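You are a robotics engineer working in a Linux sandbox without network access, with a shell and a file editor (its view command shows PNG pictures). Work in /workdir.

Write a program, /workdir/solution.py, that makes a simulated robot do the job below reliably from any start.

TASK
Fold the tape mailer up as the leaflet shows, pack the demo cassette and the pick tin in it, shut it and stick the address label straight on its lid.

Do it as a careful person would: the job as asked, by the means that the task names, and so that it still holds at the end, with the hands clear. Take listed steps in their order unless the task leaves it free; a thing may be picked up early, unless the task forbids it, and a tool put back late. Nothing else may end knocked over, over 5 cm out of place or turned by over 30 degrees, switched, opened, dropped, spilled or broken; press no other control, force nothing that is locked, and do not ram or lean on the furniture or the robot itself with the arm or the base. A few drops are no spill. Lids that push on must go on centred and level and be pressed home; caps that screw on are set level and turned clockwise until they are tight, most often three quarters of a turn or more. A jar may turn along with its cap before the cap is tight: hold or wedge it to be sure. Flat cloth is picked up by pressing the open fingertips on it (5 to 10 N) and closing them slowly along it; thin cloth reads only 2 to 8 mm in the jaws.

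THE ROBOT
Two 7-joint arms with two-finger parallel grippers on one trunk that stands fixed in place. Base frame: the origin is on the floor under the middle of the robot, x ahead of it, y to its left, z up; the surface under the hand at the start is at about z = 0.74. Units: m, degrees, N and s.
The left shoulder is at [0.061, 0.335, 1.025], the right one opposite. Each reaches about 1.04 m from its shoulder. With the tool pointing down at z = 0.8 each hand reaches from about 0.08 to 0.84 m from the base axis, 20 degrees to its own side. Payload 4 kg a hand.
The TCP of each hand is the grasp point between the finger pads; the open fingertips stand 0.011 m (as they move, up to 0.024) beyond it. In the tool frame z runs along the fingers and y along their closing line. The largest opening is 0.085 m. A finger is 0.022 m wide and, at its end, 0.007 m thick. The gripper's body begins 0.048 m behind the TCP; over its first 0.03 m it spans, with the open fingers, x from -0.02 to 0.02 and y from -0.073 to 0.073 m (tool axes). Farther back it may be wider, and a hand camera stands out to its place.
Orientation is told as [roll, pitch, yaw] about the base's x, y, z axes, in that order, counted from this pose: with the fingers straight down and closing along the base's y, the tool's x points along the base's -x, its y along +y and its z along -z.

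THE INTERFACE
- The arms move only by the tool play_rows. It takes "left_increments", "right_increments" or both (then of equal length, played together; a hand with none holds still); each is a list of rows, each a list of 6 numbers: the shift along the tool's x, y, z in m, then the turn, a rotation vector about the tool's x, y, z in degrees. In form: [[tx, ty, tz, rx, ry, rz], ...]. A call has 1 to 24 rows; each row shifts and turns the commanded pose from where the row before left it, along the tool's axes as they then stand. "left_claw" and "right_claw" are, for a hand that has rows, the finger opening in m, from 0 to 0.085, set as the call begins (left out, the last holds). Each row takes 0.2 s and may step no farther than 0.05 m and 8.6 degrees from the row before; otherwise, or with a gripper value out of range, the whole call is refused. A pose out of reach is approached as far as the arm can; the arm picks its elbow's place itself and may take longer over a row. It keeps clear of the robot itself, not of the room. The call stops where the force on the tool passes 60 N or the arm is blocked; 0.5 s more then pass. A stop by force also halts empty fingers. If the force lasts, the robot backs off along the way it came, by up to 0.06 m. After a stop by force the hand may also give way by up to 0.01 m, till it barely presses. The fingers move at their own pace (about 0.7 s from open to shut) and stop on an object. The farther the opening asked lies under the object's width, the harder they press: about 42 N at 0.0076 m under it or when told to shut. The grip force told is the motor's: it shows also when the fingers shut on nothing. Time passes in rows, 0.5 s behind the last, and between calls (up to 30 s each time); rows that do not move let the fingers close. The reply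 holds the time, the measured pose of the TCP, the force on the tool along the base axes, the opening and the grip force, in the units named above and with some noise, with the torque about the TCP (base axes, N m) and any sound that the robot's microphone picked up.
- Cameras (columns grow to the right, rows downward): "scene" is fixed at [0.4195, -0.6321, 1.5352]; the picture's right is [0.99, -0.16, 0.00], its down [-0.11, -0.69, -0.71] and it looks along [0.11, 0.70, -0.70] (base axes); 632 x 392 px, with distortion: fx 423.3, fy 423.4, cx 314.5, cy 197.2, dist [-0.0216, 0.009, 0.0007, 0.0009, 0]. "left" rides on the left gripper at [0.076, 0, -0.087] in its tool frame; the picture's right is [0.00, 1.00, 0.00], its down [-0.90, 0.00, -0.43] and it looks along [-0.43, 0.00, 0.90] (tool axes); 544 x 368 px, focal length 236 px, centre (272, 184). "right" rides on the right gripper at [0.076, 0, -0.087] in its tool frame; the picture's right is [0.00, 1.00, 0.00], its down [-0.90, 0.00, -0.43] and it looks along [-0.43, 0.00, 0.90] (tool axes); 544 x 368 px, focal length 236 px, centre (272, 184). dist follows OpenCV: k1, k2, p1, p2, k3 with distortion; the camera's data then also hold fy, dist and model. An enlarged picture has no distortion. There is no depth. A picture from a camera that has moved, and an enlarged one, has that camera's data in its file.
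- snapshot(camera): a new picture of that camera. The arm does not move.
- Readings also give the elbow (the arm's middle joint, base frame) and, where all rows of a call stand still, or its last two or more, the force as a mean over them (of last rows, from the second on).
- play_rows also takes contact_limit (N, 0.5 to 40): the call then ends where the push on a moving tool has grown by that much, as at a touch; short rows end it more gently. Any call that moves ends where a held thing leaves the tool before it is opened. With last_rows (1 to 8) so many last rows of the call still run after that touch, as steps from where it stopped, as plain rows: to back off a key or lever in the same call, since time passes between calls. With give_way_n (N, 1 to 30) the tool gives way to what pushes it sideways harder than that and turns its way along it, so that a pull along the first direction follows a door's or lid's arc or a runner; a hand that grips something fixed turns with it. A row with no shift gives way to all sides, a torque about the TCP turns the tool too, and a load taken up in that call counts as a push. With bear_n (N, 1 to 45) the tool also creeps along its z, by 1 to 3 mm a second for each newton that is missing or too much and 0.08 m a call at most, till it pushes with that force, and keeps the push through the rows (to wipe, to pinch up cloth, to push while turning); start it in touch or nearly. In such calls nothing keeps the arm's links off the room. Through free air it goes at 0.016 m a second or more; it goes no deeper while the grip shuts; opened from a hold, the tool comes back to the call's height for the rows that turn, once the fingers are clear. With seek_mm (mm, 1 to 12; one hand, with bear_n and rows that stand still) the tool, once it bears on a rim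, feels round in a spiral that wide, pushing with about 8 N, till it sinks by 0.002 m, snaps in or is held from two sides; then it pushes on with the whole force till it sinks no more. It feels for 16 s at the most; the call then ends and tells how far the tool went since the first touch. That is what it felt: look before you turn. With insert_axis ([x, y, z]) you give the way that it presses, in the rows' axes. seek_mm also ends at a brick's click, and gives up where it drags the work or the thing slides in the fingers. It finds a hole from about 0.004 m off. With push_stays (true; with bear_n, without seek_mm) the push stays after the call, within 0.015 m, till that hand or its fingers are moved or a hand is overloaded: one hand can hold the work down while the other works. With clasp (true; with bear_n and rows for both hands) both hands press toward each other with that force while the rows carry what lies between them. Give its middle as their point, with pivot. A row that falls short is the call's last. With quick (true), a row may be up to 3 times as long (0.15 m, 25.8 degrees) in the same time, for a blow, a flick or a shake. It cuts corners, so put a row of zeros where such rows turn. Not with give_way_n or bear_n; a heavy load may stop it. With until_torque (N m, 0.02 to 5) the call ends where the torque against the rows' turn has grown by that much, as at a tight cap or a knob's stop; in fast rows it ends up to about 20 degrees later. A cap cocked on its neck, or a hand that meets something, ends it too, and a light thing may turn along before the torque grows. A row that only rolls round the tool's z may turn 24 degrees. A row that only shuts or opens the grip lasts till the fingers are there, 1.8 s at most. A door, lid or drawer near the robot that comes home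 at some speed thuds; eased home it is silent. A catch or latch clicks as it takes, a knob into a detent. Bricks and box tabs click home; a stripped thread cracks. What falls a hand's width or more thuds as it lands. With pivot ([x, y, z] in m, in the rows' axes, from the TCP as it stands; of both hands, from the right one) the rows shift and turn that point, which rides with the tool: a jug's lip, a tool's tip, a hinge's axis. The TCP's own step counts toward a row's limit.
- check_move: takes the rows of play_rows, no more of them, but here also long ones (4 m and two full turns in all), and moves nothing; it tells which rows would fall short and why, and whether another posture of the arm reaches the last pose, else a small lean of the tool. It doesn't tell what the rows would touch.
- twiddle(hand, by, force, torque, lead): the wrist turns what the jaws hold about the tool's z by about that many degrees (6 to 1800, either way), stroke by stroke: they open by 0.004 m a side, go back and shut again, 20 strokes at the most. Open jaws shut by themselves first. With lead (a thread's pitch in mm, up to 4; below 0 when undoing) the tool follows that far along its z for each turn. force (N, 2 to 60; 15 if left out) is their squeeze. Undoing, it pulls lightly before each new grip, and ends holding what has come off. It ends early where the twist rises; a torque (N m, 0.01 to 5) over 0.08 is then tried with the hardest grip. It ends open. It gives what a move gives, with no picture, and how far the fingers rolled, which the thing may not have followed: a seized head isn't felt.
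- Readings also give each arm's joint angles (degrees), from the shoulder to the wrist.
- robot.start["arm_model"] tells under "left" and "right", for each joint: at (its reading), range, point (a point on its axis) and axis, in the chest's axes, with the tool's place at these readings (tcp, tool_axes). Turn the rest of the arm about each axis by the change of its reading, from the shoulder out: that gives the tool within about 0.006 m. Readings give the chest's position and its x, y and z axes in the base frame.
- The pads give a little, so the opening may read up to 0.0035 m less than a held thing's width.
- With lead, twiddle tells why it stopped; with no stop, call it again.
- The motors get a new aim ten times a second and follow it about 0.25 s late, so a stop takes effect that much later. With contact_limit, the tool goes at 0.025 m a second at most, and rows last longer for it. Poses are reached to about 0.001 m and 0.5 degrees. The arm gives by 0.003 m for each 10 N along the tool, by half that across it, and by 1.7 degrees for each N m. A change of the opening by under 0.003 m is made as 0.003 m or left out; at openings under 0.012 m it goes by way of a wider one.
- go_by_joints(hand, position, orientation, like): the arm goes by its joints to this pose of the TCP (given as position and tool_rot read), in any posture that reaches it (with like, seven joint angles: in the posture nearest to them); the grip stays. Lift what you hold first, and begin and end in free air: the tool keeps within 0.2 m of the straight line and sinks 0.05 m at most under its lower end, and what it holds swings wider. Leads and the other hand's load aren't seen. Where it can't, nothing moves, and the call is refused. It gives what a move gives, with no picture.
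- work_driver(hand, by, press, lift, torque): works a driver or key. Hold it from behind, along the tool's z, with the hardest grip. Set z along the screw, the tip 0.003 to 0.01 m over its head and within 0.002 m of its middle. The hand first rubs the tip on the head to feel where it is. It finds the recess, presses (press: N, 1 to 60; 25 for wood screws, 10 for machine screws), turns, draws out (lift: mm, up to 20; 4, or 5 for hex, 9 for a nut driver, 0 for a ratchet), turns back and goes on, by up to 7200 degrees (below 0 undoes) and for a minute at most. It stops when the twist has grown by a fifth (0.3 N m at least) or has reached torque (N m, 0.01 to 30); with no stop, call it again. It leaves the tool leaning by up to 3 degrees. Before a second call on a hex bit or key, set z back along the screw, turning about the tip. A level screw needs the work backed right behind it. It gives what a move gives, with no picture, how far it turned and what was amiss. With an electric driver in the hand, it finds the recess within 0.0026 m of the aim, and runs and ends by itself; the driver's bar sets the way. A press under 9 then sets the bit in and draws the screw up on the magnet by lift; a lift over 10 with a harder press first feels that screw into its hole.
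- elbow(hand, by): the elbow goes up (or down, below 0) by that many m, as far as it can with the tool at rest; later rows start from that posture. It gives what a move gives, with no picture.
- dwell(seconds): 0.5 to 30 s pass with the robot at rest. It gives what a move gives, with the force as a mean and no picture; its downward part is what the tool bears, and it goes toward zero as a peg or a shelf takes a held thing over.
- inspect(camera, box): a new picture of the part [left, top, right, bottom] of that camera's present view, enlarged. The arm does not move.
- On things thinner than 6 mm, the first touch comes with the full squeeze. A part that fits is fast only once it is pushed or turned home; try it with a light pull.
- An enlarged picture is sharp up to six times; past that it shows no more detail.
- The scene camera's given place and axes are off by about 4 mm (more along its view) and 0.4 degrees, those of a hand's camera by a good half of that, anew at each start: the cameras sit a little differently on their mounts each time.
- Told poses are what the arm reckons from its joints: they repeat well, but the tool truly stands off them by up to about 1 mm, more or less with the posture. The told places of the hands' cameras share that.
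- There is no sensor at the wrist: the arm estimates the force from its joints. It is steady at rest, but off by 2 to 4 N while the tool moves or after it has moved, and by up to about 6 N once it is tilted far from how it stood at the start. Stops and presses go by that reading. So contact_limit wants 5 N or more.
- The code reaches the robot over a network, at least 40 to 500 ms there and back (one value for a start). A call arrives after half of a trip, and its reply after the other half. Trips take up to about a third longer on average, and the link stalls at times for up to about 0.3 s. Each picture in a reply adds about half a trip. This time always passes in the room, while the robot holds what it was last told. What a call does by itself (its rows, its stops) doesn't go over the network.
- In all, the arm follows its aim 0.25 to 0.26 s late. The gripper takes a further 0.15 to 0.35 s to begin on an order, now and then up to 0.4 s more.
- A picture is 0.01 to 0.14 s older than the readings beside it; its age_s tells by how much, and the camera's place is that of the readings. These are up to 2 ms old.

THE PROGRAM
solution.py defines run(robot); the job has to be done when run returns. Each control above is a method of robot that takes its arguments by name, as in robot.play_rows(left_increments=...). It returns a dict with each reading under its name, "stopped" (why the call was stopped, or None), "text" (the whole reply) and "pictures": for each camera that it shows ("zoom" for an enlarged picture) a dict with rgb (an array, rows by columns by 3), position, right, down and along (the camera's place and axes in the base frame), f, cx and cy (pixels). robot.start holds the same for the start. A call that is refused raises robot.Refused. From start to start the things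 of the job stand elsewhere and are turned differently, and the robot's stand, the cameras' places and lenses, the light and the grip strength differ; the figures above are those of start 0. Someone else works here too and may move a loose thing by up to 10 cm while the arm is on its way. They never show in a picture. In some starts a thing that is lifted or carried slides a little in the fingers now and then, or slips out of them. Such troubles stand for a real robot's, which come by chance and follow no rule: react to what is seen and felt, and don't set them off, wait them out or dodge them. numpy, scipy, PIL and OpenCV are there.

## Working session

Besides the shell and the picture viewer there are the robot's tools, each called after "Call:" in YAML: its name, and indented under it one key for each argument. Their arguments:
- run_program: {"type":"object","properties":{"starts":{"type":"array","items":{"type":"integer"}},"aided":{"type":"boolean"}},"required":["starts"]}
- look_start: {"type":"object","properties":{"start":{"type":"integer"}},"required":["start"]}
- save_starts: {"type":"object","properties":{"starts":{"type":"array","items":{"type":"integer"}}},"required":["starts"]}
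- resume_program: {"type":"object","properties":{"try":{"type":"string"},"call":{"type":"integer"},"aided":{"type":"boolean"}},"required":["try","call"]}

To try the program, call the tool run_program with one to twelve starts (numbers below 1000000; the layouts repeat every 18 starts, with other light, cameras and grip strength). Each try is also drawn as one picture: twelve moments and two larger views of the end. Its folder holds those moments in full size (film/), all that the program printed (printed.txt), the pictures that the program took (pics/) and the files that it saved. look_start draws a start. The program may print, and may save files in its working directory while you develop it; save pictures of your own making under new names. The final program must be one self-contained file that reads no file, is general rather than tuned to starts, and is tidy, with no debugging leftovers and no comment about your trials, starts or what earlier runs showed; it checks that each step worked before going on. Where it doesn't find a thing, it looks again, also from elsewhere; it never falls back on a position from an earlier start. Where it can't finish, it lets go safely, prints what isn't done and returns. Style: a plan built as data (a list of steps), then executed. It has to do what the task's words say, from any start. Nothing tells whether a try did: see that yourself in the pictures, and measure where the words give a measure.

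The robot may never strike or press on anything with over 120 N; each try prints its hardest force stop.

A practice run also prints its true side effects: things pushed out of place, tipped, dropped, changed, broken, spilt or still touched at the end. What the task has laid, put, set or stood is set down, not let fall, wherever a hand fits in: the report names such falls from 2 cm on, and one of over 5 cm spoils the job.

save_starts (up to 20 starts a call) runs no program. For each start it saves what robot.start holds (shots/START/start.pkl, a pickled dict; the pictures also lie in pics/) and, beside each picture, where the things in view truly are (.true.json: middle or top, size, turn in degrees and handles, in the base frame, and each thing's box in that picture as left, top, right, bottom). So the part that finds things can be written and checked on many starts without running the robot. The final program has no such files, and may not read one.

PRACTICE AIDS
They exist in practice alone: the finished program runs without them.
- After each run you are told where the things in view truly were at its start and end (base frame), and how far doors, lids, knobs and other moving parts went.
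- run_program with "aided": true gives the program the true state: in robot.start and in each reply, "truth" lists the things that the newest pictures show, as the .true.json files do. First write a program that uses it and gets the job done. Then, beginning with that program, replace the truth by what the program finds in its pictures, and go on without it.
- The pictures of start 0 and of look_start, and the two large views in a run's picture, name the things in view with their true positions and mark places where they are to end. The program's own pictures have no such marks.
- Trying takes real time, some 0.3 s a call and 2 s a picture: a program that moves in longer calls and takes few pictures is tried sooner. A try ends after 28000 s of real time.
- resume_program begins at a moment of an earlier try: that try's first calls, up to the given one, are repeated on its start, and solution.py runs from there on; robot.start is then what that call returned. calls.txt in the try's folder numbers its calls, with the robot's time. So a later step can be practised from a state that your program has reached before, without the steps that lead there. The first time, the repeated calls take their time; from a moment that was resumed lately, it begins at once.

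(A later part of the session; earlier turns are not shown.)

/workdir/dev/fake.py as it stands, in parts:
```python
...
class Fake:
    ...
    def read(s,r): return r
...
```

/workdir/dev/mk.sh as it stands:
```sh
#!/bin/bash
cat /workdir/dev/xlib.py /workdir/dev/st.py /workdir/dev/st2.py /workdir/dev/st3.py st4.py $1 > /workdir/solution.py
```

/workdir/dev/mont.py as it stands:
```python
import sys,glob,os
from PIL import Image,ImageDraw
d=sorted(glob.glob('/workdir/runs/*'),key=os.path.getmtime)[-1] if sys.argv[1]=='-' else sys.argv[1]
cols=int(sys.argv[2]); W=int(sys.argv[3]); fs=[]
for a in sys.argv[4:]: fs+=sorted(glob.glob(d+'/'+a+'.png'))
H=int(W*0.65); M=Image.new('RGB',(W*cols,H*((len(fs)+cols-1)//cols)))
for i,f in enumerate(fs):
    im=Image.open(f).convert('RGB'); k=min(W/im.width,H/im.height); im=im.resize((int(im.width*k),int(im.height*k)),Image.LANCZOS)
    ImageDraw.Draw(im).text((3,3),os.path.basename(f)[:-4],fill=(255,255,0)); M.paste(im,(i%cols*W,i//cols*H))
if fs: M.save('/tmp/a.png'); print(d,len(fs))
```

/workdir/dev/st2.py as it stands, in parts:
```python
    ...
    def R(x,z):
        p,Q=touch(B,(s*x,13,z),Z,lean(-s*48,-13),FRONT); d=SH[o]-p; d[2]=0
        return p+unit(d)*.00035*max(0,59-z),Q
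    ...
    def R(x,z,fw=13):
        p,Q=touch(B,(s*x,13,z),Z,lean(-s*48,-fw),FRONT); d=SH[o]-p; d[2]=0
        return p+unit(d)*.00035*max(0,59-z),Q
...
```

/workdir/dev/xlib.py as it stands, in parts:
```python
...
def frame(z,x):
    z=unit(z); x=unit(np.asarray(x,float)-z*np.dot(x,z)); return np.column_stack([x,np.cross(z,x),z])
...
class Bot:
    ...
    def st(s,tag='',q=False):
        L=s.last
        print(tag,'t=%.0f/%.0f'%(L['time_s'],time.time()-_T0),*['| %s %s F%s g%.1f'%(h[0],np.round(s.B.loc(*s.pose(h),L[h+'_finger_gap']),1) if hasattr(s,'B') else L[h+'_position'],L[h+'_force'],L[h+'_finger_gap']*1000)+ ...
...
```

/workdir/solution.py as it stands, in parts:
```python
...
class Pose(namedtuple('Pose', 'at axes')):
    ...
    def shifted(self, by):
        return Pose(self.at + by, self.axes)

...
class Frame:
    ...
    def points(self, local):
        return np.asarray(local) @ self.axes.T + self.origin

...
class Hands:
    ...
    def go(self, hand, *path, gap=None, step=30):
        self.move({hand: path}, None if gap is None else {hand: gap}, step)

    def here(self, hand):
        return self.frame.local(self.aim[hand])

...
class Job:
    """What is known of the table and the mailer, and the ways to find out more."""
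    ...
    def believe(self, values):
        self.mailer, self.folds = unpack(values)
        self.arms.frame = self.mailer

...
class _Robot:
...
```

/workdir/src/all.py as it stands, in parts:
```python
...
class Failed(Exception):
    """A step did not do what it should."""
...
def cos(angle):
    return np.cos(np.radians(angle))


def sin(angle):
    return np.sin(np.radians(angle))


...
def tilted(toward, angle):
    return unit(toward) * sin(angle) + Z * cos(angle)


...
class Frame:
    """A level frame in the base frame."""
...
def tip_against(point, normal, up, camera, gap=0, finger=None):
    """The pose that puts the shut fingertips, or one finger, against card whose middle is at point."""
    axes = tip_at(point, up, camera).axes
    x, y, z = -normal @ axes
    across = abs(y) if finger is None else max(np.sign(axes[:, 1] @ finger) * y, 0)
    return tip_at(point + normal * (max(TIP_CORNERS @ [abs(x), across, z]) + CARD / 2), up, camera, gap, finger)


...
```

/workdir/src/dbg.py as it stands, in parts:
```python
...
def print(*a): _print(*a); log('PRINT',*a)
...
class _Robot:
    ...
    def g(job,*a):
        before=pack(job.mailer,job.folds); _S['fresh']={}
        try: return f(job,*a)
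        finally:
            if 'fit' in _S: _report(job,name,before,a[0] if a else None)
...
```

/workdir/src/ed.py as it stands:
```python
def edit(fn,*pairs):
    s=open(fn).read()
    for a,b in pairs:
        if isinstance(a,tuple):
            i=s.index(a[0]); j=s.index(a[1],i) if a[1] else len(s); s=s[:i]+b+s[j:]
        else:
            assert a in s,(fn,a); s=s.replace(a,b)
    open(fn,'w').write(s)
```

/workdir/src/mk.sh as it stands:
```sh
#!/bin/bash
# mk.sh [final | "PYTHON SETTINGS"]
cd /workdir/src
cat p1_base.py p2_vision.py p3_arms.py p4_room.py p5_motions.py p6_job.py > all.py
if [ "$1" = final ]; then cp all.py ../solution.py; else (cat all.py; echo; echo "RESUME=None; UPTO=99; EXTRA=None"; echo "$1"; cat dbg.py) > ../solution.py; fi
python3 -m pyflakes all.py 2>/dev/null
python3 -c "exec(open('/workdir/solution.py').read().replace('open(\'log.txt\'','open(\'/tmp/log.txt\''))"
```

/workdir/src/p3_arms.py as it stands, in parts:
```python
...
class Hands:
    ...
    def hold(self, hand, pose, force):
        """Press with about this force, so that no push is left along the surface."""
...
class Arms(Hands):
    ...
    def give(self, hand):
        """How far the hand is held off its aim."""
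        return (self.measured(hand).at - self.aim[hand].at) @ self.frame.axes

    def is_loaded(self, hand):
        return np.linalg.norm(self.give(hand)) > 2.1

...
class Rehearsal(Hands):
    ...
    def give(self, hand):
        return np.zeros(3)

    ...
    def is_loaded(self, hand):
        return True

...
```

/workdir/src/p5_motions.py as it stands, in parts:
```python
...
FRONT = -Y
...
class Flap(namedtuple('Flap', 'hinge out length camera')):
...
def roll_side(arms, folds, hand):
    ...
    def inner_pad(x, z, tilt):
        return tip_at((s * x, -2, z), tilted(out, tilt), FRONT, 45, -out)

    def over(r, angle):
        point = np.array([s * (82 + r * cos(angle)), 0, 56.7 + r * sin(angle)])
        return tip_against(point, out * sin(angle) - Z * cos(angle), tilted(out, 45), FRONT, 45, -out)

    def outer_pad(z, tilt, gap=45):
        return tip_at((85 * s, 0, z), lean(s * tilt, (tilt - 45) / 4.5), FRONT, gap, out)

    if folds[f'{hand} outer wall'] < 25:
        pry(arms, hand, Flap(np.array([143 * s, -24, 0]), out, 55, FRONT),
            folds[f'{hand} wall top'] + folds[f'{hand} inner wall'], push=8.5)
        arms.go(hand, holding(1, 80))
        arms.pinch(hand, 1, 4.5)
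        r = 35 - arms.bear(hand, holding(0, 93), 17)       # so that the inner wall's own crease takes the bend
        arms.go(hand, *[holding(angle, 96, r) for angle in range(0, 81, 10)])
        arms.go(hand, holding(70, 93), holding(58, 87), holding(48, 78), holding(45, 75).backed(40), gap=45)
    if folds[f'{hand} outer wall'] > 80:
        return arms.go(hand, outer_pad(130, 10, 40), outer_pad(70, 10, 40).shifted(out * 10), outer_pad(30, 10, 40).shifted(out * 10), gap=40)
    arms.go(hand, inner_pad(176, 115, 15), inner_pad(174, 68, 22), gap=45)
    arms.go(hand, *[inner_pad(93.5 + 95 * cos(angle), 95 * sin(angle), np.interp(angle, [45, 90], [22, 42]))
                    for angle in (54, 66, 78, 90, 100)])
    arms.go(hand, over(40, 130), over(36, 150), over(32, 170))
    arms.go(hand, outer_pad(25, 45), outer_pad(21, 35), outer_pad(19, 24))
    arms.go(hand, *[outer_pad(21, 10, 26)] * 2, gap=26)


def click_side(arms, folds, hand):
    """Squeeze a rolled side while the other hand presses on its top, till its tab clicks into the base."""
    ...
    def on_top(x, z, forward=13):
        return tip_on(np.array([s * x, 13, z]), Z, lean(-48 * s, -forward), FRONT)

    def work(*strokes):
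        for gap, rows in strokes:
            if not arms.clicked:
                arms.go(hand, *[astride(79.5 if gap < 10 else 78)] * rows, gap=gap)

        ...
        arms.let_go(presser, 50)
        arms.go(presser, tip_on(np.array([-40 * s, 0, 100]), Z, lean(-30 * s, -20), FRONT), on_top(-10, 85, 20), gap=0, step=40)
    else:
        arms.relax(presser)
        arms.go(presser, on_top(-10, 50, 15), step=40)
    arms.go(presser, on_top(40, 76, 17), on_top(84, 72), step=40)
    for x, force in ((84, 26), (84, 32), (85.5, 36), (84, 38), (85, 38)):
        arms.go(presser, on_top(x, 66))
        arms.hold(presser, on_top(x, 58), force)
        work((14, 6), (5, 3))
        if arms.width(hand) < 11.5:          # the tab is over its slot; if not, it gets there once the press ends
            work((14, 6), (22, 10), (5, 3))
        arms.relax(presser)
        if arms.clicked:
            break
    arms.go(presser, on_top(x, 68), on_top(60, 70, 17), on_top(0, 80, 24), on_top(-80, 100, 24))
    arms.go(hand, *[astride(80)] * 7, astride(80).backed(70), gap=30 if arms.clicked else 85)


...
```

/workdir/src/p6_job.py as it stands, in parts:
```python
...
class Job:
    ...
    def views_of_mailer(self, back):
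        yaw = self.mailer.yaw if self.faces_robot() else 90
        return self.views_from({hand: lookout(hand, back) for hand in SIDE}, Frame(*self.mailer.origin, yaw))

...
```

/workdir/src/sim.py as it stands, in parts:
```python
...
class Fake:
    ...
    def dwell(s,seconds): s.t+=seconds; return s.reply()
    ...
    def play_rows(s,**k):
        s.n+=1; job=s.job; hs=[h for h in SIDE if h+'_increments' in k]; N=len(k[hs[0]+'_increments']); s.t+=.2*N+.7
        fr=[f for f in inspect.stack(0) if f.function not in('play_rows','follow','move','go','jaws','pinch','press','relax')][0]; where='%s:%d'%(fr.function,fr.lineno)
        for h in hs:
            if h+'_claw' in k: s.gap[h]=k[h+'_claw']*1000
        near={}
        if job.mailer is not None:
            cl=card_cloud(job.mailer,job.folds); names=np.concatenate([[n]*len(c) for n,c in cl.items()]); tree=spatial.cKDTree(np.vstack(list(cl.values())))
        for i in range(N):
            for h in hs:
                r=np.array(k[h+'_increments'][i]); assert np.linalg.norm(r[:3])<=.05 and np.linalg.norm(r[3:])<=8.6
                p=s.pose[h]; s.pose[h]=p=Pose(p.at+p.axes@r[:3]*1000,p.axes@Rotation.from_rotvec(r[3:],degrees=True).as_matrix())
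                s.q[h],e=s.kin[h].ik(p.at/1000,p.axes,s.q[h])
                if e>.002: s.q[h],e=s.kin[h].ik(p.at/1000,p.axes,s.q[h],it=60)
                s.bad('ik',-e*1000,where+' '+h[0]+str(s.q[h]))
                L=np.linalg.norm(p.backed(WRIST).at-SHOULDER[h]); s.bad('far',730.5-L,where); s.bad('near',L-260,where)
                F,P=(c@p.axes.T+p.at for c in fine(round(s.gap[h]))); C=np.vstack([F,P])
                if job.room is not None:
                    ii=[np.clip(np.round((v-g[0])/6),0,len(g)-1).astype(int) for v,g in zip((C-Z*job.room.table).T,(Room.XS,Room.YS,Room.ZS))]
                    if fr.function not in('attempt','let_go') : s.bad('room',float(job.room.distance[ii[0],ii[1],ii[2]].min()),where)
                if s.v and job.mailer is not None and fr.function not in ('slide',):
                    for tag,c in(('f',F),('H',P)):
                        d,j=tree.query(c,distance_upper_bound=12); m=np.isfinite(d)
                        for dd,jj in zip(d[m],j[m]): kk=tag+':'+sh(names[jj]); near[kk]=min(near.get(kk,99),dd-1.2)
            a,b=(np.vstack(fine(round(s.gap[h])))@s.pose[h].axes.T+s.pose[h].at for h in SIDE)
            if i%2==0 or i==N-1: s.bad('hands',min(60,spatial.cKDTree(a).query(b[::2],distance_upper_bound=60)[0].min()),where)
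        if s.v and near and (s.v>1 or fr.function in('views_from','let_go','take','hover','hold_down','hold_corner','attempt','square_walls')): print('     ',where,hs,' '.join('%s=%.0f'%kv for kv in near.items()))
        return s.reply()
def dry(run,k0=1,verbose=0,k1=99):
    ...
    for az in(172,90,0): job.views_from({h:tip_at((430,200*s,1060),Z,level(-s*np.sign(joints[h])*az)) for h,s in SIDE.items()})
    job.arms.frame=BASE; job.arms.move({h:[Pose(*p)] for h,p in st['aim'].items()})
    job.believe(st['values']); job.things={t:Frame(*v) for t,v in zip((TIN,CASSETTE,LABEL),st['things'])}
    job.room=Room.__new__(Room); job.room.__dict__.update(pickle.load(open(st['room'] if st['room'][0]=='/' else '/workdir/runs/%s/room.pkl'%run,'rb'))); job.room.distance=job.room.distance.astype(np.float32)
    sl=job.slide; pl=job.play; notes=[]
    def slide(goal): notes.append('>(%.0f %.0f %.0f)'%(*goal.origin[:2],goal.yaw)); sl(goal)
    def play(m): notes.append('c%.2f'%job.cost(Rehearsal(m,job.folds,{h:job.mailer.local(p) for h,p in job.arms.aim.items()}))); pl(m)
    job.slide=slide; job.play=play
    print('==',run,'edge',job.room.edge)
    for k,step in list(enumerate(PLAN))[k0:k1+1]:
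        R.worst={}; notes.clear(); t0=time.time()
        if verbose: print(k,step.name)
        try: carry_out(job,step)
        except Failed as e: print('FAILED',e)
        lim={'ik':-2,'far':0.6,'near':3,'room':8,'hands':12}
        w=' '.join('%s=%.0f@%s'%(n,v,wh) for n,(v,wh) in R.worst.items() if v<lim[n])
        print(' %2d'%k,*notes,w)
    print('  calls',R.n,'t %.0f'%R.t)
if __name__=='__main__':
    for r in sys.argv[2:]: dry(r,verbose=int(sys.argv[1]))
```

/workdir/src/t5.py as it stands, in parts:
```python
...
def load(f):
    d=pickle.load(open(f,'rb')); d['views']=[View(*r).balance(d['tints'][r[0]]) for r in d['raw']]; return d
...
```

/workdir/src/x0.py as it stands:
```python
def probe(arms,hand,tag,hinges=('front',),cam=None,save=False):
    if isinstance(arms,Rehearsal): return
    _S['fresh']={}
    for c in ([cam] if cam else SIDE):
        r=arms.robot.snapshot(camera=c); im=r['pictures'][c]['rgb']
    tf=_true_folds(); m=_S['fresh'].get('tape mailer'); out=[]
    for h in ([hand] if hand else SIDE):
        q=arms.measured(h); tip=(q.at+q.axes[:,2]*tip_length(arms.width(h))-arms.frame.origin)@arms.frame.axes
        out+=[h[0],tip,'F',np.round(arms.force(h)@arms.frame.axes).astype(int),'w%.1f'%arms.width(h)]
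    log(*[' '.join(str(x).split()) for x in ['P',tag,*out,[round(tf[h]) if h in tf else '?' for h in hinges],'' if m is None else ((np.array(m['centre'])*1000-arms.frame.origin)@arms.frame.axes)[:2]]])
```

```bash
cd /workdir/runs; d=$(ls -td *|head -1); echo $d; grep -v ARMS $d/log.txt | cut -c1-170; grep -n "def roll_side" ../solution.py;  grep -n "def click_side" ../solution.py
```

```text
090_start36
STEP 6 roll the left side over its ears call 137 t=244/442
  play c137 cost 0.12
   hold r F [-0.3 -0.5 19.1] aim off [ -5.8   4.  -15.4]
  glance#16 c142 q0.72 (424 96 90) err [1.2 0.7] 0.1 RfrontE=-1/-10 RbackE=-1/-7
   give l [0.1 0.4 2. ]
   give l [ 2.8 -0.1  1.9]
   give l [ 3.2 -0.1  0.4]
P r1055 l [150.1 -23.1 37.8] F [0 1 0] w30.1 [10, 12, 38, 84, 83, 86, 88] [-3.2 -0.7]
   width left 3.1
P b611 l [140.8 -23.8 30. ] F [-3 6 26] w3.1 [0, 0, 93, 84, 83, 86, 88] [-3.2 -0.7]
   give l [-1.7  0.1 10.8]
P r1058 l [ 91.4 -23.3 89.9] F [3 0 3] w2.8 [76, 3, 17, 84, 83, 87, 88] [-3.2 -0.7]
P r1059 l [146.3 -23.5 119.6] F [0 0 0] w45.0 ['?', 7, 41, 84, 83, 86, '?'] [-3.2 -0.7]
P r1062 l [194.5 -1.7 59.6] F [1 1 1] w45.0 [36, 7, 41, 84, 83, 86, '?'] [-3.2 -0.7]
P r1063 l [93.1 -1.4 78.4] F [0 1 0] w45.0 [64, 9, 58, 84, 83, 86, 88] [-3.2 -0.7]
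P r1065 l [66. 0.6 47.7] F [0 1 2] w45.3 [89, 13, 76, 84, 83, 89, 89] [-3.2 -0.7]
P r1066 l [64. 1. 29.] F [0 1 3] w45.3 [88, 16, 110, 84, 83, 89, 89] [-3.2 -0.7]
P r1067 l [70. 1.4 23.5] F [-3 1 0] w26.4 [90, 15, 136, 84, 83, 90, 90] [-3.2 -0.7]
P c1085 l [ 70.3 -17.8 37.9] F [-1 2 2] w26.4 [89, 13, 132, 84, 83, 89, 89] [-3.2 -0.7]
P c1086 l [ 72.4 -18.5 37.1] F [-6 1 2] w19.2 [90, 20, 135, 84, 84, 90, 90] [-2.2 -0.7]
P c1092 l [ 75.8 -18.7 37.3] F [0 0 1] w17.7 [90, 24, 133, 84, 84, 90, 90] [-0.2 -0.7]
P c1093 l [ 75.9 -18.6 37.2] F [0 1 1] w17.7 [90, 25, 133, 84, 84, 90, 90] [-0.2 -0.7]
P c1095 l [ 75.9 -18.6 37.2] F [1 1 1] w17.7 [90, 25, 133, 84, 84, 90, 90] [-0.2 -0.7]
   TEXT 182 stopped in row 4 (left hand): the held thing left the tool; the commanded pose is now the measured one
   hold r F [-0.5 -0.3 24.6] aim off [ -9.5   6.5 -20.6]
P w1083 l [ 78.2 -18.6 37.1] F [3 1 1] w14.9 [89, 79, 89, 84, 83, 89, 89] [-0.2 -0.7]
P w1083 l [ 78.3 -18.7 37.3] F [0 2 1] w13.3 [90, 73, 99, 84, 83, 90, 90] [-0.2 -0.7]
P c1095 l [ 78.8 -19.7 37.4] F [1 0 4] w9.3 [90, 68, 112, 84, 83, 90, 90] [-1.2 -0.7]
   TEXT 193 heard: click
   hold r F [ 0.7 -1.1 29.9] aim off [ -8.5   5.2 -25.4]
  look#17 c202 q0.81 (425 96 90) err [ 0.7 -0.4] -0.0 front=87/? back=87/? LfrontE=85/89 Louter=89/90 Ltop=90/78 Linner=91/101 RfrontE=-1/-10 RbackE=-1/-7
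PRINT Gave up (practice stop). Not done: turn the right ears in; roll the right side over its ears; pack the cassette; pack the pick tin; turn the left wing in; turn the 
END call 202 real 660
1033:def roll_side(arms, folds, hand):
1070:def click_side(arms, folds, hand):
```

```bash
cd /workdir/src; cat > x3.py <<'E'
def _exp(robot):
    import pickle
    r=_Robot(robot)
    if 'left_position' not in r.start: r.start=robot.dwell(seconds=.5)
    job=Job(r); a=job.arms; st=pickle.load(open('/workdir/runs/089_start36/state06.pkl','rb')); job.believe(st['values'])
    H=('left outer wall','left wall top','left inner wall','front','back','left front ear','left back ear')
    probe(a,None,'at',H); probe(a,None,'at',H,cam='scene')
    im=a.robot.snapshot(camera='scene')['pictures']['scene']
    c=(a.frame.points([70,0,40])/1000-im['position'])@np.array([im['right'],im['down'],im['along']]).T; u,v=c[:2]/c[2]*im['f']+(im['cx'],im['cy'])
    a.robot.inspect(camera='scene',box=[int(u-70),int(v-45),int(u+70),int(v+45)])
    a.go('right',a.here('right').shifted(Z*18),step=9)
    probe(a,None,'relaxed',H); probe(a,None,'relaxed',H,cam='scene')
    a.robot.inspect(camera='scene',box=[int(u-70),int(v-45),int(u+70),int(v+45)])
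E
./mk.sh "$(cat x0.py x3.py)"; echo "run=_exp" >> ../solution.py
```

```text
(no output)
```

Call:
resume_program:
  try: "089_start36"
  call: 163
  aided: true

```text
start 36: the program ran to its end; ended at 295 s after 10 calls; force stops 0; side effects: post box right inner is still touched; picture: runs/091_start36/film.png
truly, at the start (base frame, m): tape mailer middle [0.487, 0.148, 0.741], turned -158.0 degrees; demo cassette middle [0.633, 0.389, 0.786], turned -42.0 degrees; tape mailer inside top [0.488, 0.145, 0.743], turned -158.0 degrees; pick tin middle [0.587, 0.337, 0.76], turned -42.0 degrees; address label middle [0.499, -0.251, 0.816], turned -122.0 degrees; tape mailer front wall middle [0.458, 0.219, 0.741], turned to 0.0 degrees (shut 90.0, open 0.0); tape mailer right lid wing middle [0.458, -0.027, 0.741], turned to 0.0 degrees (shut 90.0, open 0.0); tape mailer left front ear middle [0.552, 0.256, 0.741], turned to -0.0 degrees (shut 90.0, open 0.0); tape mailer right back ear middle [0.421, 0.041, 0.741], turned to 0.0 degrees (shut 90.0, open 0.0); tape mailer right inner wall middle [0.327, 0.084, 0.741], turned to -0.0 degrees (shut 90.0, open 0.0); tape mailer right wall top middle [0.355, 0.095, 0.741], turned to -0.0 degrees (shut 90.0, open 0.0); tape mailer right front ear middle [0.365, 0.18, 0.741], turned to -0.0 degrees (shut 90.0, open 0.0); tape mailer right outer wall middle [0.384, 0.107, 0.741], turned to -0.0 degrees (shut 90.0, open 0.0); order board middle [0.613, 0.367, 0.751], turned -42.0 degrees; tape mailer left outer wall middle [0.589, 0.19, 0.741], turned to -0.0 degrees (shut 90.0, open 0.0); tape mailer lid middle [0.543, 0.008, 0.741], turned to -0.0 degrees (shut 90.0, open 0.0)
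truly, at the end (base frame, m): tape mailer middle [0.435, 0.137, 0.741], turned 86.0 degrees; demo cassette middle [0.633, 0.389, 0.786], turned -42.0 degrees; pick tin middle [0.587, 0.337, 0.76], turned -42.0 degrees; address label middle [0.499, -0.251, 0.816], turned -122.0 degrees; tape mailer right inner wall middle [0.44, 0.201, 0.785], turned to 93.5 degrees (shut 90.0, open 0.0); tape mailer left outer wall middle [0.427, 0.026, 0.742], turned to 0.0 degrees (shut 90.0, open 0.0); tape mailer right wall top middle [0.441, 0.223, 0.799], turned to 42.3 degrees (shut 90.0, open 0.0); tape mailer right front ear middle [0.471, 0.215, 0.769], turned to 88.4 degrees (shut 90.0, open 0.0); tape mailer left front ear middle [0.483, 0.032, 0.767], turned to -9.8 degrees (shut 90.0, open 0.0); tape mailer front wall middle [0.486, 0.133, 0.769], turned to 84.8 degrees (shut 90.0, open 0.0); tape mailer left back ear middle [0.374, 0.04, 0.767], turned to -7.3 degrees (shut 90.0, open 0.0); tape mailer right outer wall middle [0.441, 0.223, 0.769], turned to 84.0 degrees (shut 90.0, open 0.0); tape mailer left wall top middle [0.425, -0.005, 0.742], turned to -0.0 degrees (shut 90.0, open 0.0); tape mailer right back ear middle [0.411, 0.219, 0.769], turned to 88.4 degrees (shut 90.0, open 0.0); tape mailer back wall middle [0.384, 0.14, 0.769], turned to 84.8 degrees (shut 90.0, open 0.0); tape mailer lid middle [0.377, 0.141, 0.844], turned to 0.2 degrees (shut 90.0, open 0.0)
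truly, parts that move: tape mailer front wall turns from 90 (shut) to 0 (open) degrees: 0 at the start, 0 to 85 on the way, 84.8 at the end; tape mailer right lid wing turns from 90 (shut) to 0 (open) degrees: 0 at the start, -2.3 to 1.5 on the way, -1.4 at the end; tape mailer left front ear turns from 90 (shut) to 0 (open) degrees: -0 at the start, -9.8 to -0 on the way, -9.8 at the end; tape mailer right back ear turns from 90 (shut) to 0 (open) degrees: 0 at the start, 0 to 132.6 on the way, 88.4 at the end; tape mailer right inner wall turns from 90 (shut) to 0 (open) degrees: -0 at the start, -0 to 113.1 on the way, 93.5 at the end; tape mailer right wall top turns from 90 (shut) to 0 (open) degrees: -0 at the start, -0 to 56.5 on the way, 42.3 at the end; tape mailer right front ear turns from 90 (shut) to 0 (open) degrees: -0 at the start, -0 to 89.4 on the way, 88.4 at the end; tape mailer right outer wall turns from 90 (shut) to 0 (open) degrees: -0 at the start, -0.2 to 89.6 on the way, 84 at the end
```

```bash
cd /workdir/runs; d=$(ls -td *|head -1); echo $d; grep -v ARMS $d/log.txt | cut -c1-190; ls $d/pics; python3 /workdir/dev/mont.py /workdir/runs 3 540 "$d/pics/*[tm]"
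```

```text
091_start36
P at l [ 64. -12.4 48.1] F [-13 12 25] w19.5 r [-21. -7.6 4.1] F [ 6 -4 13] w0.0 [82, 16, 112, 84, 88, 88, 94] [ 2.9 -5.6]
P at l [ 64. -12.4 48.1] F [-13 12 25] w19.5 r [-21. -7.6 4.1] F [ 6 -4 13] w0.0 [82, 16, 112, 84, 88, 88, 94] [ 2.9 -5.6]
P relaxed l [ 73.4 -18.9 41. ] F [-1 1 4] w17.0 r [-25.7 -2.9 9.7] F [ 1 1 -1] w0.0 [84, 41, 96, 85, 85, 88, 88] [ 28.9 -10.6]
P relaxed l [ 73.4 -18.9 41. ] F [-1 1 4] w17.0 r [-25.7 -2.9 9.7] F [ 1 1 -1] w0.0 [84, 42, 94, 85, 85, 88, 88] [ 35.9 -10.6]
200_left.json
200_left.png
201_right.json
201_right.png
202_scene.json
202_scene.png
203_scene.json
203_scene.png
204_zoom.json
204_zoom.png
206_left.json
206_left.png
207_right.json
207_right.png
208_scene.json
208_scene.png
209_zoom.json
209_zoom.png
/workdir/runs 6
```

View /tmp/a.png

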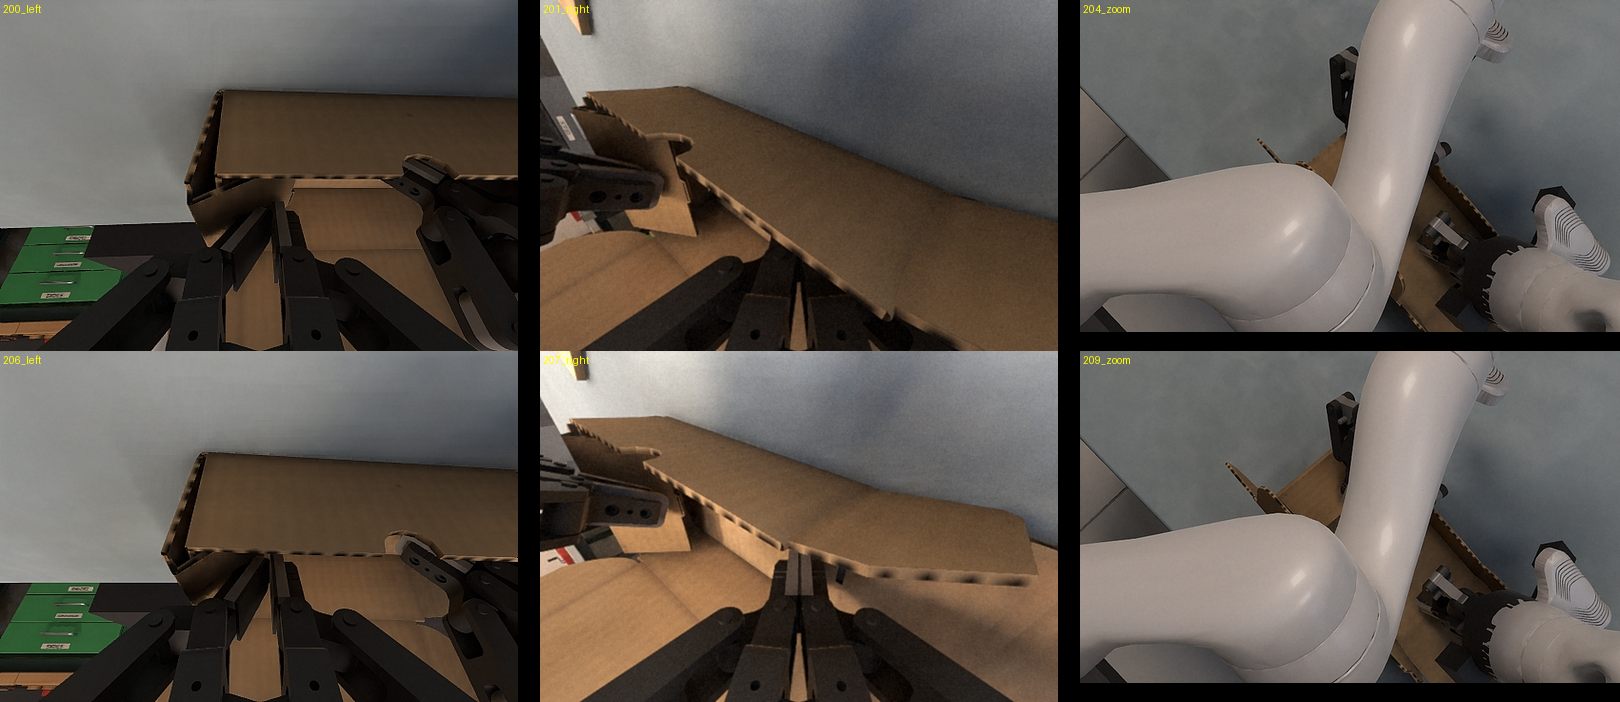

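```bash
cd /workdir/src; python3 - <<'E'
from ed import edit
edit('p5_motions.py',
("""    def over(r, angle):
        point = np.array([s * (82 + r * cos(angle)), 0, 56.7 + r * sin(angle)])
        return tip_against(point, out * sin(angle) - Z * cos(angle), tilted(out, 45), FRONT, 45, -out)

""",""),
("""    if folds[f'{hand} outer wall'] < 25:
""","""    raised = folds[f'{hand} outer wall']
    if raised < 10:
"""),
(("    if folds[f'{hand} outer wall'] > 80:\n        return arms.go(hand, outer_pad(130","    arms.go(hand, outer_pad(25, 45)"),
"""    if raised > 80:
        return arms.go(hand, outer_pad(130, 10, 40), outer_pad(70, 10, 40).shifted(out * 10), outer_pad(30, 10, 40).shifted(out * 10), gap=40)
    way_in = [(195, 115, 15), (195, 38, 18), (170, 48, 22)] if 10 <= raised < 32 else [(176, 115, 15), (172, 60, 22)]
    arms.go(hand, *[inner_pad(*place) for place in way_in], gap=45)
    arms.go(hand, *[inner_pad(*place) for place in ((150, 62, 27), (125, 69, 35), (100, 75, 42), (78, 74, 45), (60, 69, 45), (50, 63, 45))])
"""),
("""    arms.go(hand, *[outer_pad(21, 10, 26)] * 2, gap=26)
""","""    arms.go(hand, *[outer_pad(21, 10, 26)] * 2, gap=26)
    if arms.give(hand)[2] > 6:
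        raise Failed('a finger is on top of the side')
"""))
E
./mk.sh "UPTO=99"; cat > t18.py <<'E'
import sys; sys.argv=['x']
exec(open('sim.py').read().replace("if __name__=='__main__'","if 0").replace("fr.function not in ('slide',)","True").replace("    print('==',run,'edge',job.room.edge)","""    d=pickle.load(open('/workdir/runs/089_start36/look019.pkl','rb')); job.believe(d['values']); job.views_of_mailer(10); job.views_of_mailer(90); print(job.folds); R.v=2
    _t=take
    def tk(a,g): print(g.hand,g.way_in[-1]); _t(a,g)
    globals()['take']=tk
    job.slide(Frame(424,108,741.5,90)); return"""))
dry('089_start36',6)
E
python3 t18.py; sed -n '290,306p' ../runs/089_start36/calls.txt
```

```text
{'front': np.float64(82.87961627216283), 'back': np.float64(84.5028420688506), 'lid': np.float64(1.6539295693900593), 'tuck': np.float64(20.510746960942985), 'left front ear': np.float64(85.19992768377628), 'left back ear': np.float64(88.4970221996154), 'left outer wall': np.float64(37.297132748877715), 'left wall top': np.float64(13.279778429733339), 'left inner wall': np.float64(65.47598504170108), 'left wing': np.float64(-1.058322517816318), 'right front ear': np.float64(-0.8751756336706844), 'right back ear': np.float64(-1.2868761457842026), 'right outer wall': np.float64(-0.6117549412374707), 'right wall top': np.float64(0.5160213679104023), 'right inner wall': np.float64(0.6142726638137926), 'right wing': np.float64(-0.28913040321203126)}
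left Pose(at=array([ 24., -49.,  50.]), axes=array([[-1.,  0., -0.],
       [ 0.,  1., -0.],
       [ 0., -0., -1.]]))
      take:1124 ['left'] H:front=10 f:front=9
      take:1125 ['left'] f:front=-1 H:front=8
      slide:1473 ['left'] f:front=-1 H:front=8
      slide:1475 ['left'] f:front=9 H:front=10
290 503.0 s snapshot
291 503.4 s snapshot
292 505.0 s play_rows
293 505.2 s snapshot
294 505.5 s snapshot
295 510.3 s play_rows
296 515.1 s play_rows
297 516.4 s play_rows
298 518.3 s play_rows
299 519.6 s play_rows
300 523.0 s play_rows
301 523.2 s snapshot
302 523.5 s snapshot
303 525.0 s play_rows
304 525.2 s snapshot
305 525.5 s snapshot
```

```bash
cd /workdir/src; python3 - <<'E'
from ed import edit
edit('p5_motions.py',
("""        arms.hold(presser, on_top(x, 58), force)
        work((14, 6), (5, 3))
""","""        arms.hold(presser, on_top(x, 58), force)
        missed = not arms.is_loaded(presser)
        work((14, 6), (5, 3))
"""),
("        if arms.clicked:\n            break","        if arms.clicked or missed:\n            break"))
E
./mk.sh "UPTO=99"; python3 sim.py 2 089_start43 2>&1 | grep -E "roll_side|FAILED|calls" | head -30
```

```text
      roll_side:1061 ['left'] f:LbackE=0 f:LfrontE=-0
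      roll_side:1062 ['left'] f:LbackE=-1 f:LfrontE=-1 H:Lwing=7
      roll_side:1063 ['left'] f:LfrontE=-1 f:LbackE=-1 H:LfrontE=9
      roll_side:1061 ['right'] f:RbackE=1 f:RfrontE=-1
      roll_side:1062 ['right'] f:RbackE=-1 f:RfrontE=-1 H:Rwing=7
      roll_side:1063 ['right'] f:RfrontE=-1 f:RbackE=-1 H:RfrontE=9
  calls 277 t 537
```

Call:
run_program:
  starts: [45,46,47,48,50,51,52,53,54,57,60,61]
  aided: true

```text
start 45: the program ran to its end; ended at 710 s after 405 calls; force stops 0; side effects: none; picture: runs/092_start45/film.png
truly, at the start (base frame, m): tape mailer middle [0.494, 0.085, 0.741], turned 153.0 degrees; demo cassette middle [0.575, 0.369, 0.786], turned 9.0 degrees; tape mailer inside top [0.492, 0.082, 0.743], turned 153.0 degrees; pick tin middle [0.587, 0.3, 0.76], turned 9.0 degrees; address label middle [0.46, -0.27, 0.816], turned -75.0 degrees; label feeder middle [0.513, -0.256, 0.777], turned -75.0 degrees; tape mailer left lid wing middle [0.507, -0.091, 0.741], turned to 0.0 degrees (shut 90.0, open 0.0); tape mailer left back ear middle [0.55, -0.027, 0.741], turned to 0.0 degrees (shut 90.0, open 0.0); tape mailer lid middle [0.426, -0.05, 0.741], turned to -0.0 degrees (shut 90.0, open 0.0); tape mailer tuck flap middle [0.393, -0.113, 0.741], turned to -0.0 degrees (shut 90.0, open 0.0); tape mailer back wall middle [0.46, 0.017, 0.741], turned to -0.0 degrees (shut 90.0, open 0.0); tape mailer right front ear middle [0.438, 0.198, 0.741], turned to -0.0 degrees (shut 90.0, open 0.0); tape mailer left wall top middle [0.621, 0.021, 0.741], turned to -0.0 degrees (shut 90.0, open 0.0); tape mailer left outer wall middle [0.593, 0.035, 0.741], turned to -0.0 degrees (shut 90.0, open 0.0); tape mailer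 left inner wall middle [0.647, 0.008, 0.741], turned to -0.0 degrees (shut 90.0, open 0.0); order board middle [0.58, 0.339, 0.751], turned 9.0 degrees
truly, at the end (base frame, m): address label middle [0.491, 0.054, 0.796], turned -81.0 degrees; tape mailer right wall top middle [0.481, 0.115, 0.797], turned to 85.8 degrees (shut 90.0, open 0.0); tape mailer left wall top middle [0.508, -0.044, 0.797], turned to 84.4 degrees (shut 90.0, open 0.0); tape mailer right lid wing middle [0.481, 0.107, 0.774], turned to 88.9 degrees (shut 90.0, open 0.0); tape mailer right outer wall middle [0.48, 0.118, 0.769], turned to 89.5 degrees (shut 90.0, open 0.0); tape mailer left lid wing middle [0.506, -0.036, 0.774], turned to 88.9 degrees (shut 90.0, open 0.0); tape mailer left outer wall middle [0.509, -0.047, 0.769], turned to 89.5 degrees (shut 90.0, open 0.0); tape mailer right inner wall middle [0.481, 0.111, 0.77], turned to 93.5 degrees (shut 90.0, open 0.0); tape mailer left inner wall middle [0.508, -0.04, 0.77], turned to 94.8 degrees (shut 90.0, open 0.0); label feeder middle [0.513, -0.256, 0.777], turned -75.0 degrees; tape mailer lid middle [0.494, 0.035, 0.794], turned to 91.5 degrees (shut 90.0, open 0.0); tape mailer back wall middle [0.447, 0.027, 0.769], turned to 91.3 degrees (shut 90.0, open 0.0); tape mailer tuck flap middle [0.54, 0.043, 0.768], turned to 88.0 degrees (shut 90.0, open 0.0); tape mailer front wall middle [0.543, 0.044, 0.769], turned to 89.2 degrees (shut 90.0, open 0.0); order board middle [0.58, 0.339, 0.751], turned 9.0 degrees
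truly, parts that move: tape mailer left lid wing turns from 90 (shut) to 0 (open) degrees: 0 at the start, 0 to 151.5 on the way, 88.9 at the end; tape mailer left back ear turns from 90 (shut) to 0 (open) degrees: 0 at the start, -22.9 to 163.9 on the way, 89.4 at the end; tape mailer lid turns from 90 (shut) to 0 (open) degrees: -0 at the start, -4.3 to 91.5 on the way, 91.5 at the end; tape mailer tuck flap turns from 90 (shut) to 0 (open) degrees: -0 at the start, -0 to 115.7 on the way, 88 at the end; tape mailer back wall turns from 90 (shut) to 0 (open) degrees: -0 at the start, -0 to 146.4 on the way, 91.3 at the end; tape mailer right front ear turns from 90 (shut) to 0 (open) degrees: -0 at the start, -21.2 to 150.7 on the way, 89.4 at the end; tape mailer left wall top turns from 90 (shut) to 0 (open) degrees: -0 at the start, -1.8 to 87.1 on the way, 84.4 at the end; tape mailer left outer wall turns from 90 (shut) to 0 (open) degrees: -0 at the start, -0.2 to 90.5 on the way, 89.5 at the end
The mailer is folded, packed, shut and labelled.

start 46: the program ran to its end; ended at 391 s after 170 calls; force stops 0; side effects: none; picture: runs/092_start46/film.png
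truly, at the start (base frame, m): tape mailer middle [0.61, 0.083, 0.741], turned -29.0 degrees; demo cassette middle [0.588, 0.497, 0.786], turned 75.0 degrees; tape mailer inside top [0.612, 0.087, 0.743], turned -29.0 degrees; pick tin middle [0.655, 0.478, 0.76], turned 75.0 degrees; address label middle [0.63, -0.231, 0.816], turned -75.0 degrees; label feeder middle [0.683, -0.217, 0.777], turned -75.0 degrees; tape mailer front wall middle [0.573, 0.017, 0.741], turned to 0.0 degrees (shut 90.0, open 0.0); tape mailer right front ear middle [0.662, -0.031, 0.741], turned to -0.0 degrees (shut 90.0, open 0.0); tape mailer left front ear middle [0.485, 0.067, 0.741], turned to -0.0 degrees (shut 90.0, open 0.0); tape mailer left inner wall middle [0.46, 0.167, 0.741], turned to -0.0 degrees (shut 90.0, open 0.0); tape mailer left back ear middle [0.558, 0.198, 0.741], turned to 0.0 degrees (shut 90.0, open 0.0); tape mailer left wall top middle [0.486, 0.152, 0.741], turned to -0.0 degrees (shut 90.0, open 0.0); tape mailer left lid wing middle [0.603, 0.26, 0.741], turned to 0.0 degrees (shut 90.0, open 0.0); tape mailer right outer wall middle [0.707, 0.029, 0.741], turned to -0.0 degrees (shut 90.0, open 0.0); tape mailer left outer wall middle [0.513, 0.137, 0.741], turned to -0.0 degrees (shut 90.0, open 0.0); tape mailer right wall top middle [0.734, 0.014, 0.741], turned to -0.0 degrees (shut 90.0, open 0.0)
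truly, at the end (base frame, m): tape mailer middle [0.758, -0.057, 0.742], turned 49.0 degrees; demo cassette middle [0.588, 0.497, 0.786], turned 75.0 degrees; tape mailer inside top [0.755, -0.055, 0.743], turned 49.0 degrees; pick tin middle [0.655, 0.478, 0.76], turned 75.0 degrees; address label middle [0.695, -0.255, 0.816], turned -92.0 degrees; tape mailer right lid wing middle [0.703, 0.111, 0.742], turned to 0.4 degrees (shut 90.0, open 0.0); tape mailer left back ear middle [0.636, -0.085, 0.742], turned to 1.3 degrees (shut 90.0, open 0.0); tape mailer tuck flap middle [0.59, 0.088, 0.742], turned to 0.0 degrees (shut 90.0, open 0.0); tape mailer left inner wall middle [0.646, -0.188, 0.742], turned to 0.6 degrees (shut 90.0, open 0.0); tape mailer left lid wing middle [0.584, -0.028, 0.742], turned to 1.4 degrees (shut 90.0, open 0.0); tape mailer left wall top middle [0.666, -0.165, 0.742], turned to 0.2 degrees (shut 90.0, open 0.0); tape mailer lid middle [0.644, 0.041, 0.742], turned to 0.0 degrees (shut 90.0, open 0.0); tape mailer left outer wall middle [0.686, -0.141, 0.742], turned to -0.1 degrees (shut 90.0, open 0.0); tape mailer left front ear middle [0.735, -0.171, 0.766], turned to 1.5 degrees (shut 90.0, open 0.0); tape mailer right back ear middle [0.768, 0.068, 0.742], turned to 0.5 degrees (shut 90.0, open 0.0); tape mailer back wall middle [0.7, -0.007, 0.742], turned to -0.1 degrees (shut 90.0, open 0.0)
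truly, parts that move: tape mailer front wall turns from 90 (shut) to 0 (open) degrees: 0 at the start, 0 to 144 on the way, 71.9 at the end; tape mailer right front ear turns from 90 (shut) to 0 (open) degrees: -0 at the start, -21.3 to -0 on the way, -7.3 at the end; tape mailer left front ear turns from 90 (shut) to 0 (open) degrees: -0 at the start, -21.3 to 2.8 on the way, 1.5 at the end; tape mailer left inner wall turns from 90 (shut) to 0 (open) degrees: -0 at the start, -0 to 0.7 on the way, 0.6 at the end; tape mailer left back ear turns from 90 (shut) to 0 (open) degrees: 0 at the start, 0 to 1.4 on the way, 1.3 at the end; tape mailer left wall top turns from 90 (shut) to 0 (open) degrees: -0 at the start, -0 to 0.8 on the way, 0.2 at the end; tape mailer left lid wing turns from 90 (shut) to 0 (open) degrees: 0 at the start, 0 to 1.4 on the way, 1.4 at the end; tape mailer right outer wall turns from 90 (shut) to 0 (open) degrees: -0 at the start, -0 to 0.7 on the way, 0 at the end
lift the back wall: the mailer could not be slid into place
lift the back wall: the mailer could not be slid into place
lift the back wall: the mailer could not be slid into place
Gave up (it did not work in 3 attempts). Not done: lift the back wall; stand the back wall up; turn the left ears in; roll the left side over its ears; turn the right ears in; roll the right side over its ears; pack the cassette; pack the pick tin; turn the left wing in; turn the right wing in; bend the tuck flap; shut the lid; stick the label on

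start 47: the program ran to its end; ended at 702 s after 419 calls; force stops 0; side effects: none; picture: runs/092_start47/film.png
truly, at the start (base frame, m): tape mailer middle [0.574, 0.073, 0.741], turned -59.0 degrees; demo cassette middle [0.581, 0.373, 0.786], turned -129.0 degrees; tape mailer inside top [0.577, 0.075, 0.743], turned -59.0 degrees; pick tin middle [0.526, 0.417, 0.76], turned -129.0 degrees; address label middle [0.559, -0.275, 0.816], turned -74.0 degrees; tape mailer right front ear middle [0.562, -0.053, 0.741], turned to -0.0 degrees (shut 90.0, open 0.0); tape mailer right outer wall middle [0.631, -0.022, 0.741], turned to -0.0 degrees (shut 90.0, open 0.0); tape mailer right wall top middle [0.647, -0.049, 0.741], turned to -0.0 degrees (shut 90.0, open 0.0); tape mailer front wall middle [0.509, 0.033, 0.741], turned to 0.0 degrees (shut 90.0, open 0.0); tape mailer right inner wall middle [0.663, -0.074, 0.741], turned to -0.0 degrees (shut 90.0, open 0.0); label feeder middle [0.612, -0.26, 0.777], turned -74.0 degrees; tape mailer right back ear middle [0.69, 0.025, 0.741], turned to 0.0 degrees (shut 90.0, open 0.0); tape mailer left front ear middle [0.457, 0.12, 0.741], turned to -0.0 degrees (shut 90.0, open 0.0); tape mailer back wall middle [0.639, 0.112, 0.741], turned to -0.0 degrees (shut 90.0, open 0.0); tape mailer left inner wall middle [0.484, 0.219, 0.741], turned to -0.0 degrees (shut 90.0, open 0.0); order board middle [0.557, 0.392, 0.751], turned -129.0 degrees
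truly, at the end (base frame, m): address label middle [0.501, 0.041, 0.796], turned -82.0 degrees; tape mailer right wall top middle [0.494, 0.102, 0.797], turned to 80.3 degrees (shut 90.0, open 0.0); tape mailer left wall top middle [0.516, -0.057, 0.797], turned to 84.7 degrees (shut 90.0, open 0.0); tape mailer right lid wing middle [0.494, 0.094, 0.774], turned to 88.9 degrees (shut 90.0, open 0.0); tape mailer right outer wall middle [0.494, 0.105, 0.769], turned to 89.6 degrees (shut 90.0, open 0.0); tape mailer right inner wall middle [0.495, 0.098, 0.771], turned to 98.8 degrees (shut 90.0, open 0.0); tape mailer left lid wing middle [0.514, -0.05, 0.774], turned to 88.9 degrees (shut 90.0, open 0.0); tape mailer left outer wall middle [0.516, -0.061, 0.769], turned to 89.5 degrees (shut 90.0, open 0.0); tape mailer left inner wall middle [0.515, -0.054, 0.77], turned to 94.5 degrees (shut 90.0, open 0.0); tape mailer lid middle [0.505, 0.022, 0.794], turned to 91.5 degrees (shut 90.0, open 0.0); label feeder middle [0.612, -0.26, 0.777], turned -74.0 degrees; tape mailer back wall middle [0.457, 0.016, 0.769], turned to 91.3 degrees (shut 90.0, open 0.0); tape mailer tuck flap middle [0.551, 0.028, 0.768], turned to 88.0 degrees (shut 90.0, open 0.0); tape mailer front wall middle [0.554, 0.029, 0.769], turned to 89.2 degrees (shut 90.0, open 0.0); order board middle [0.557, 0.392, 0.751], turned -129.0 degrees
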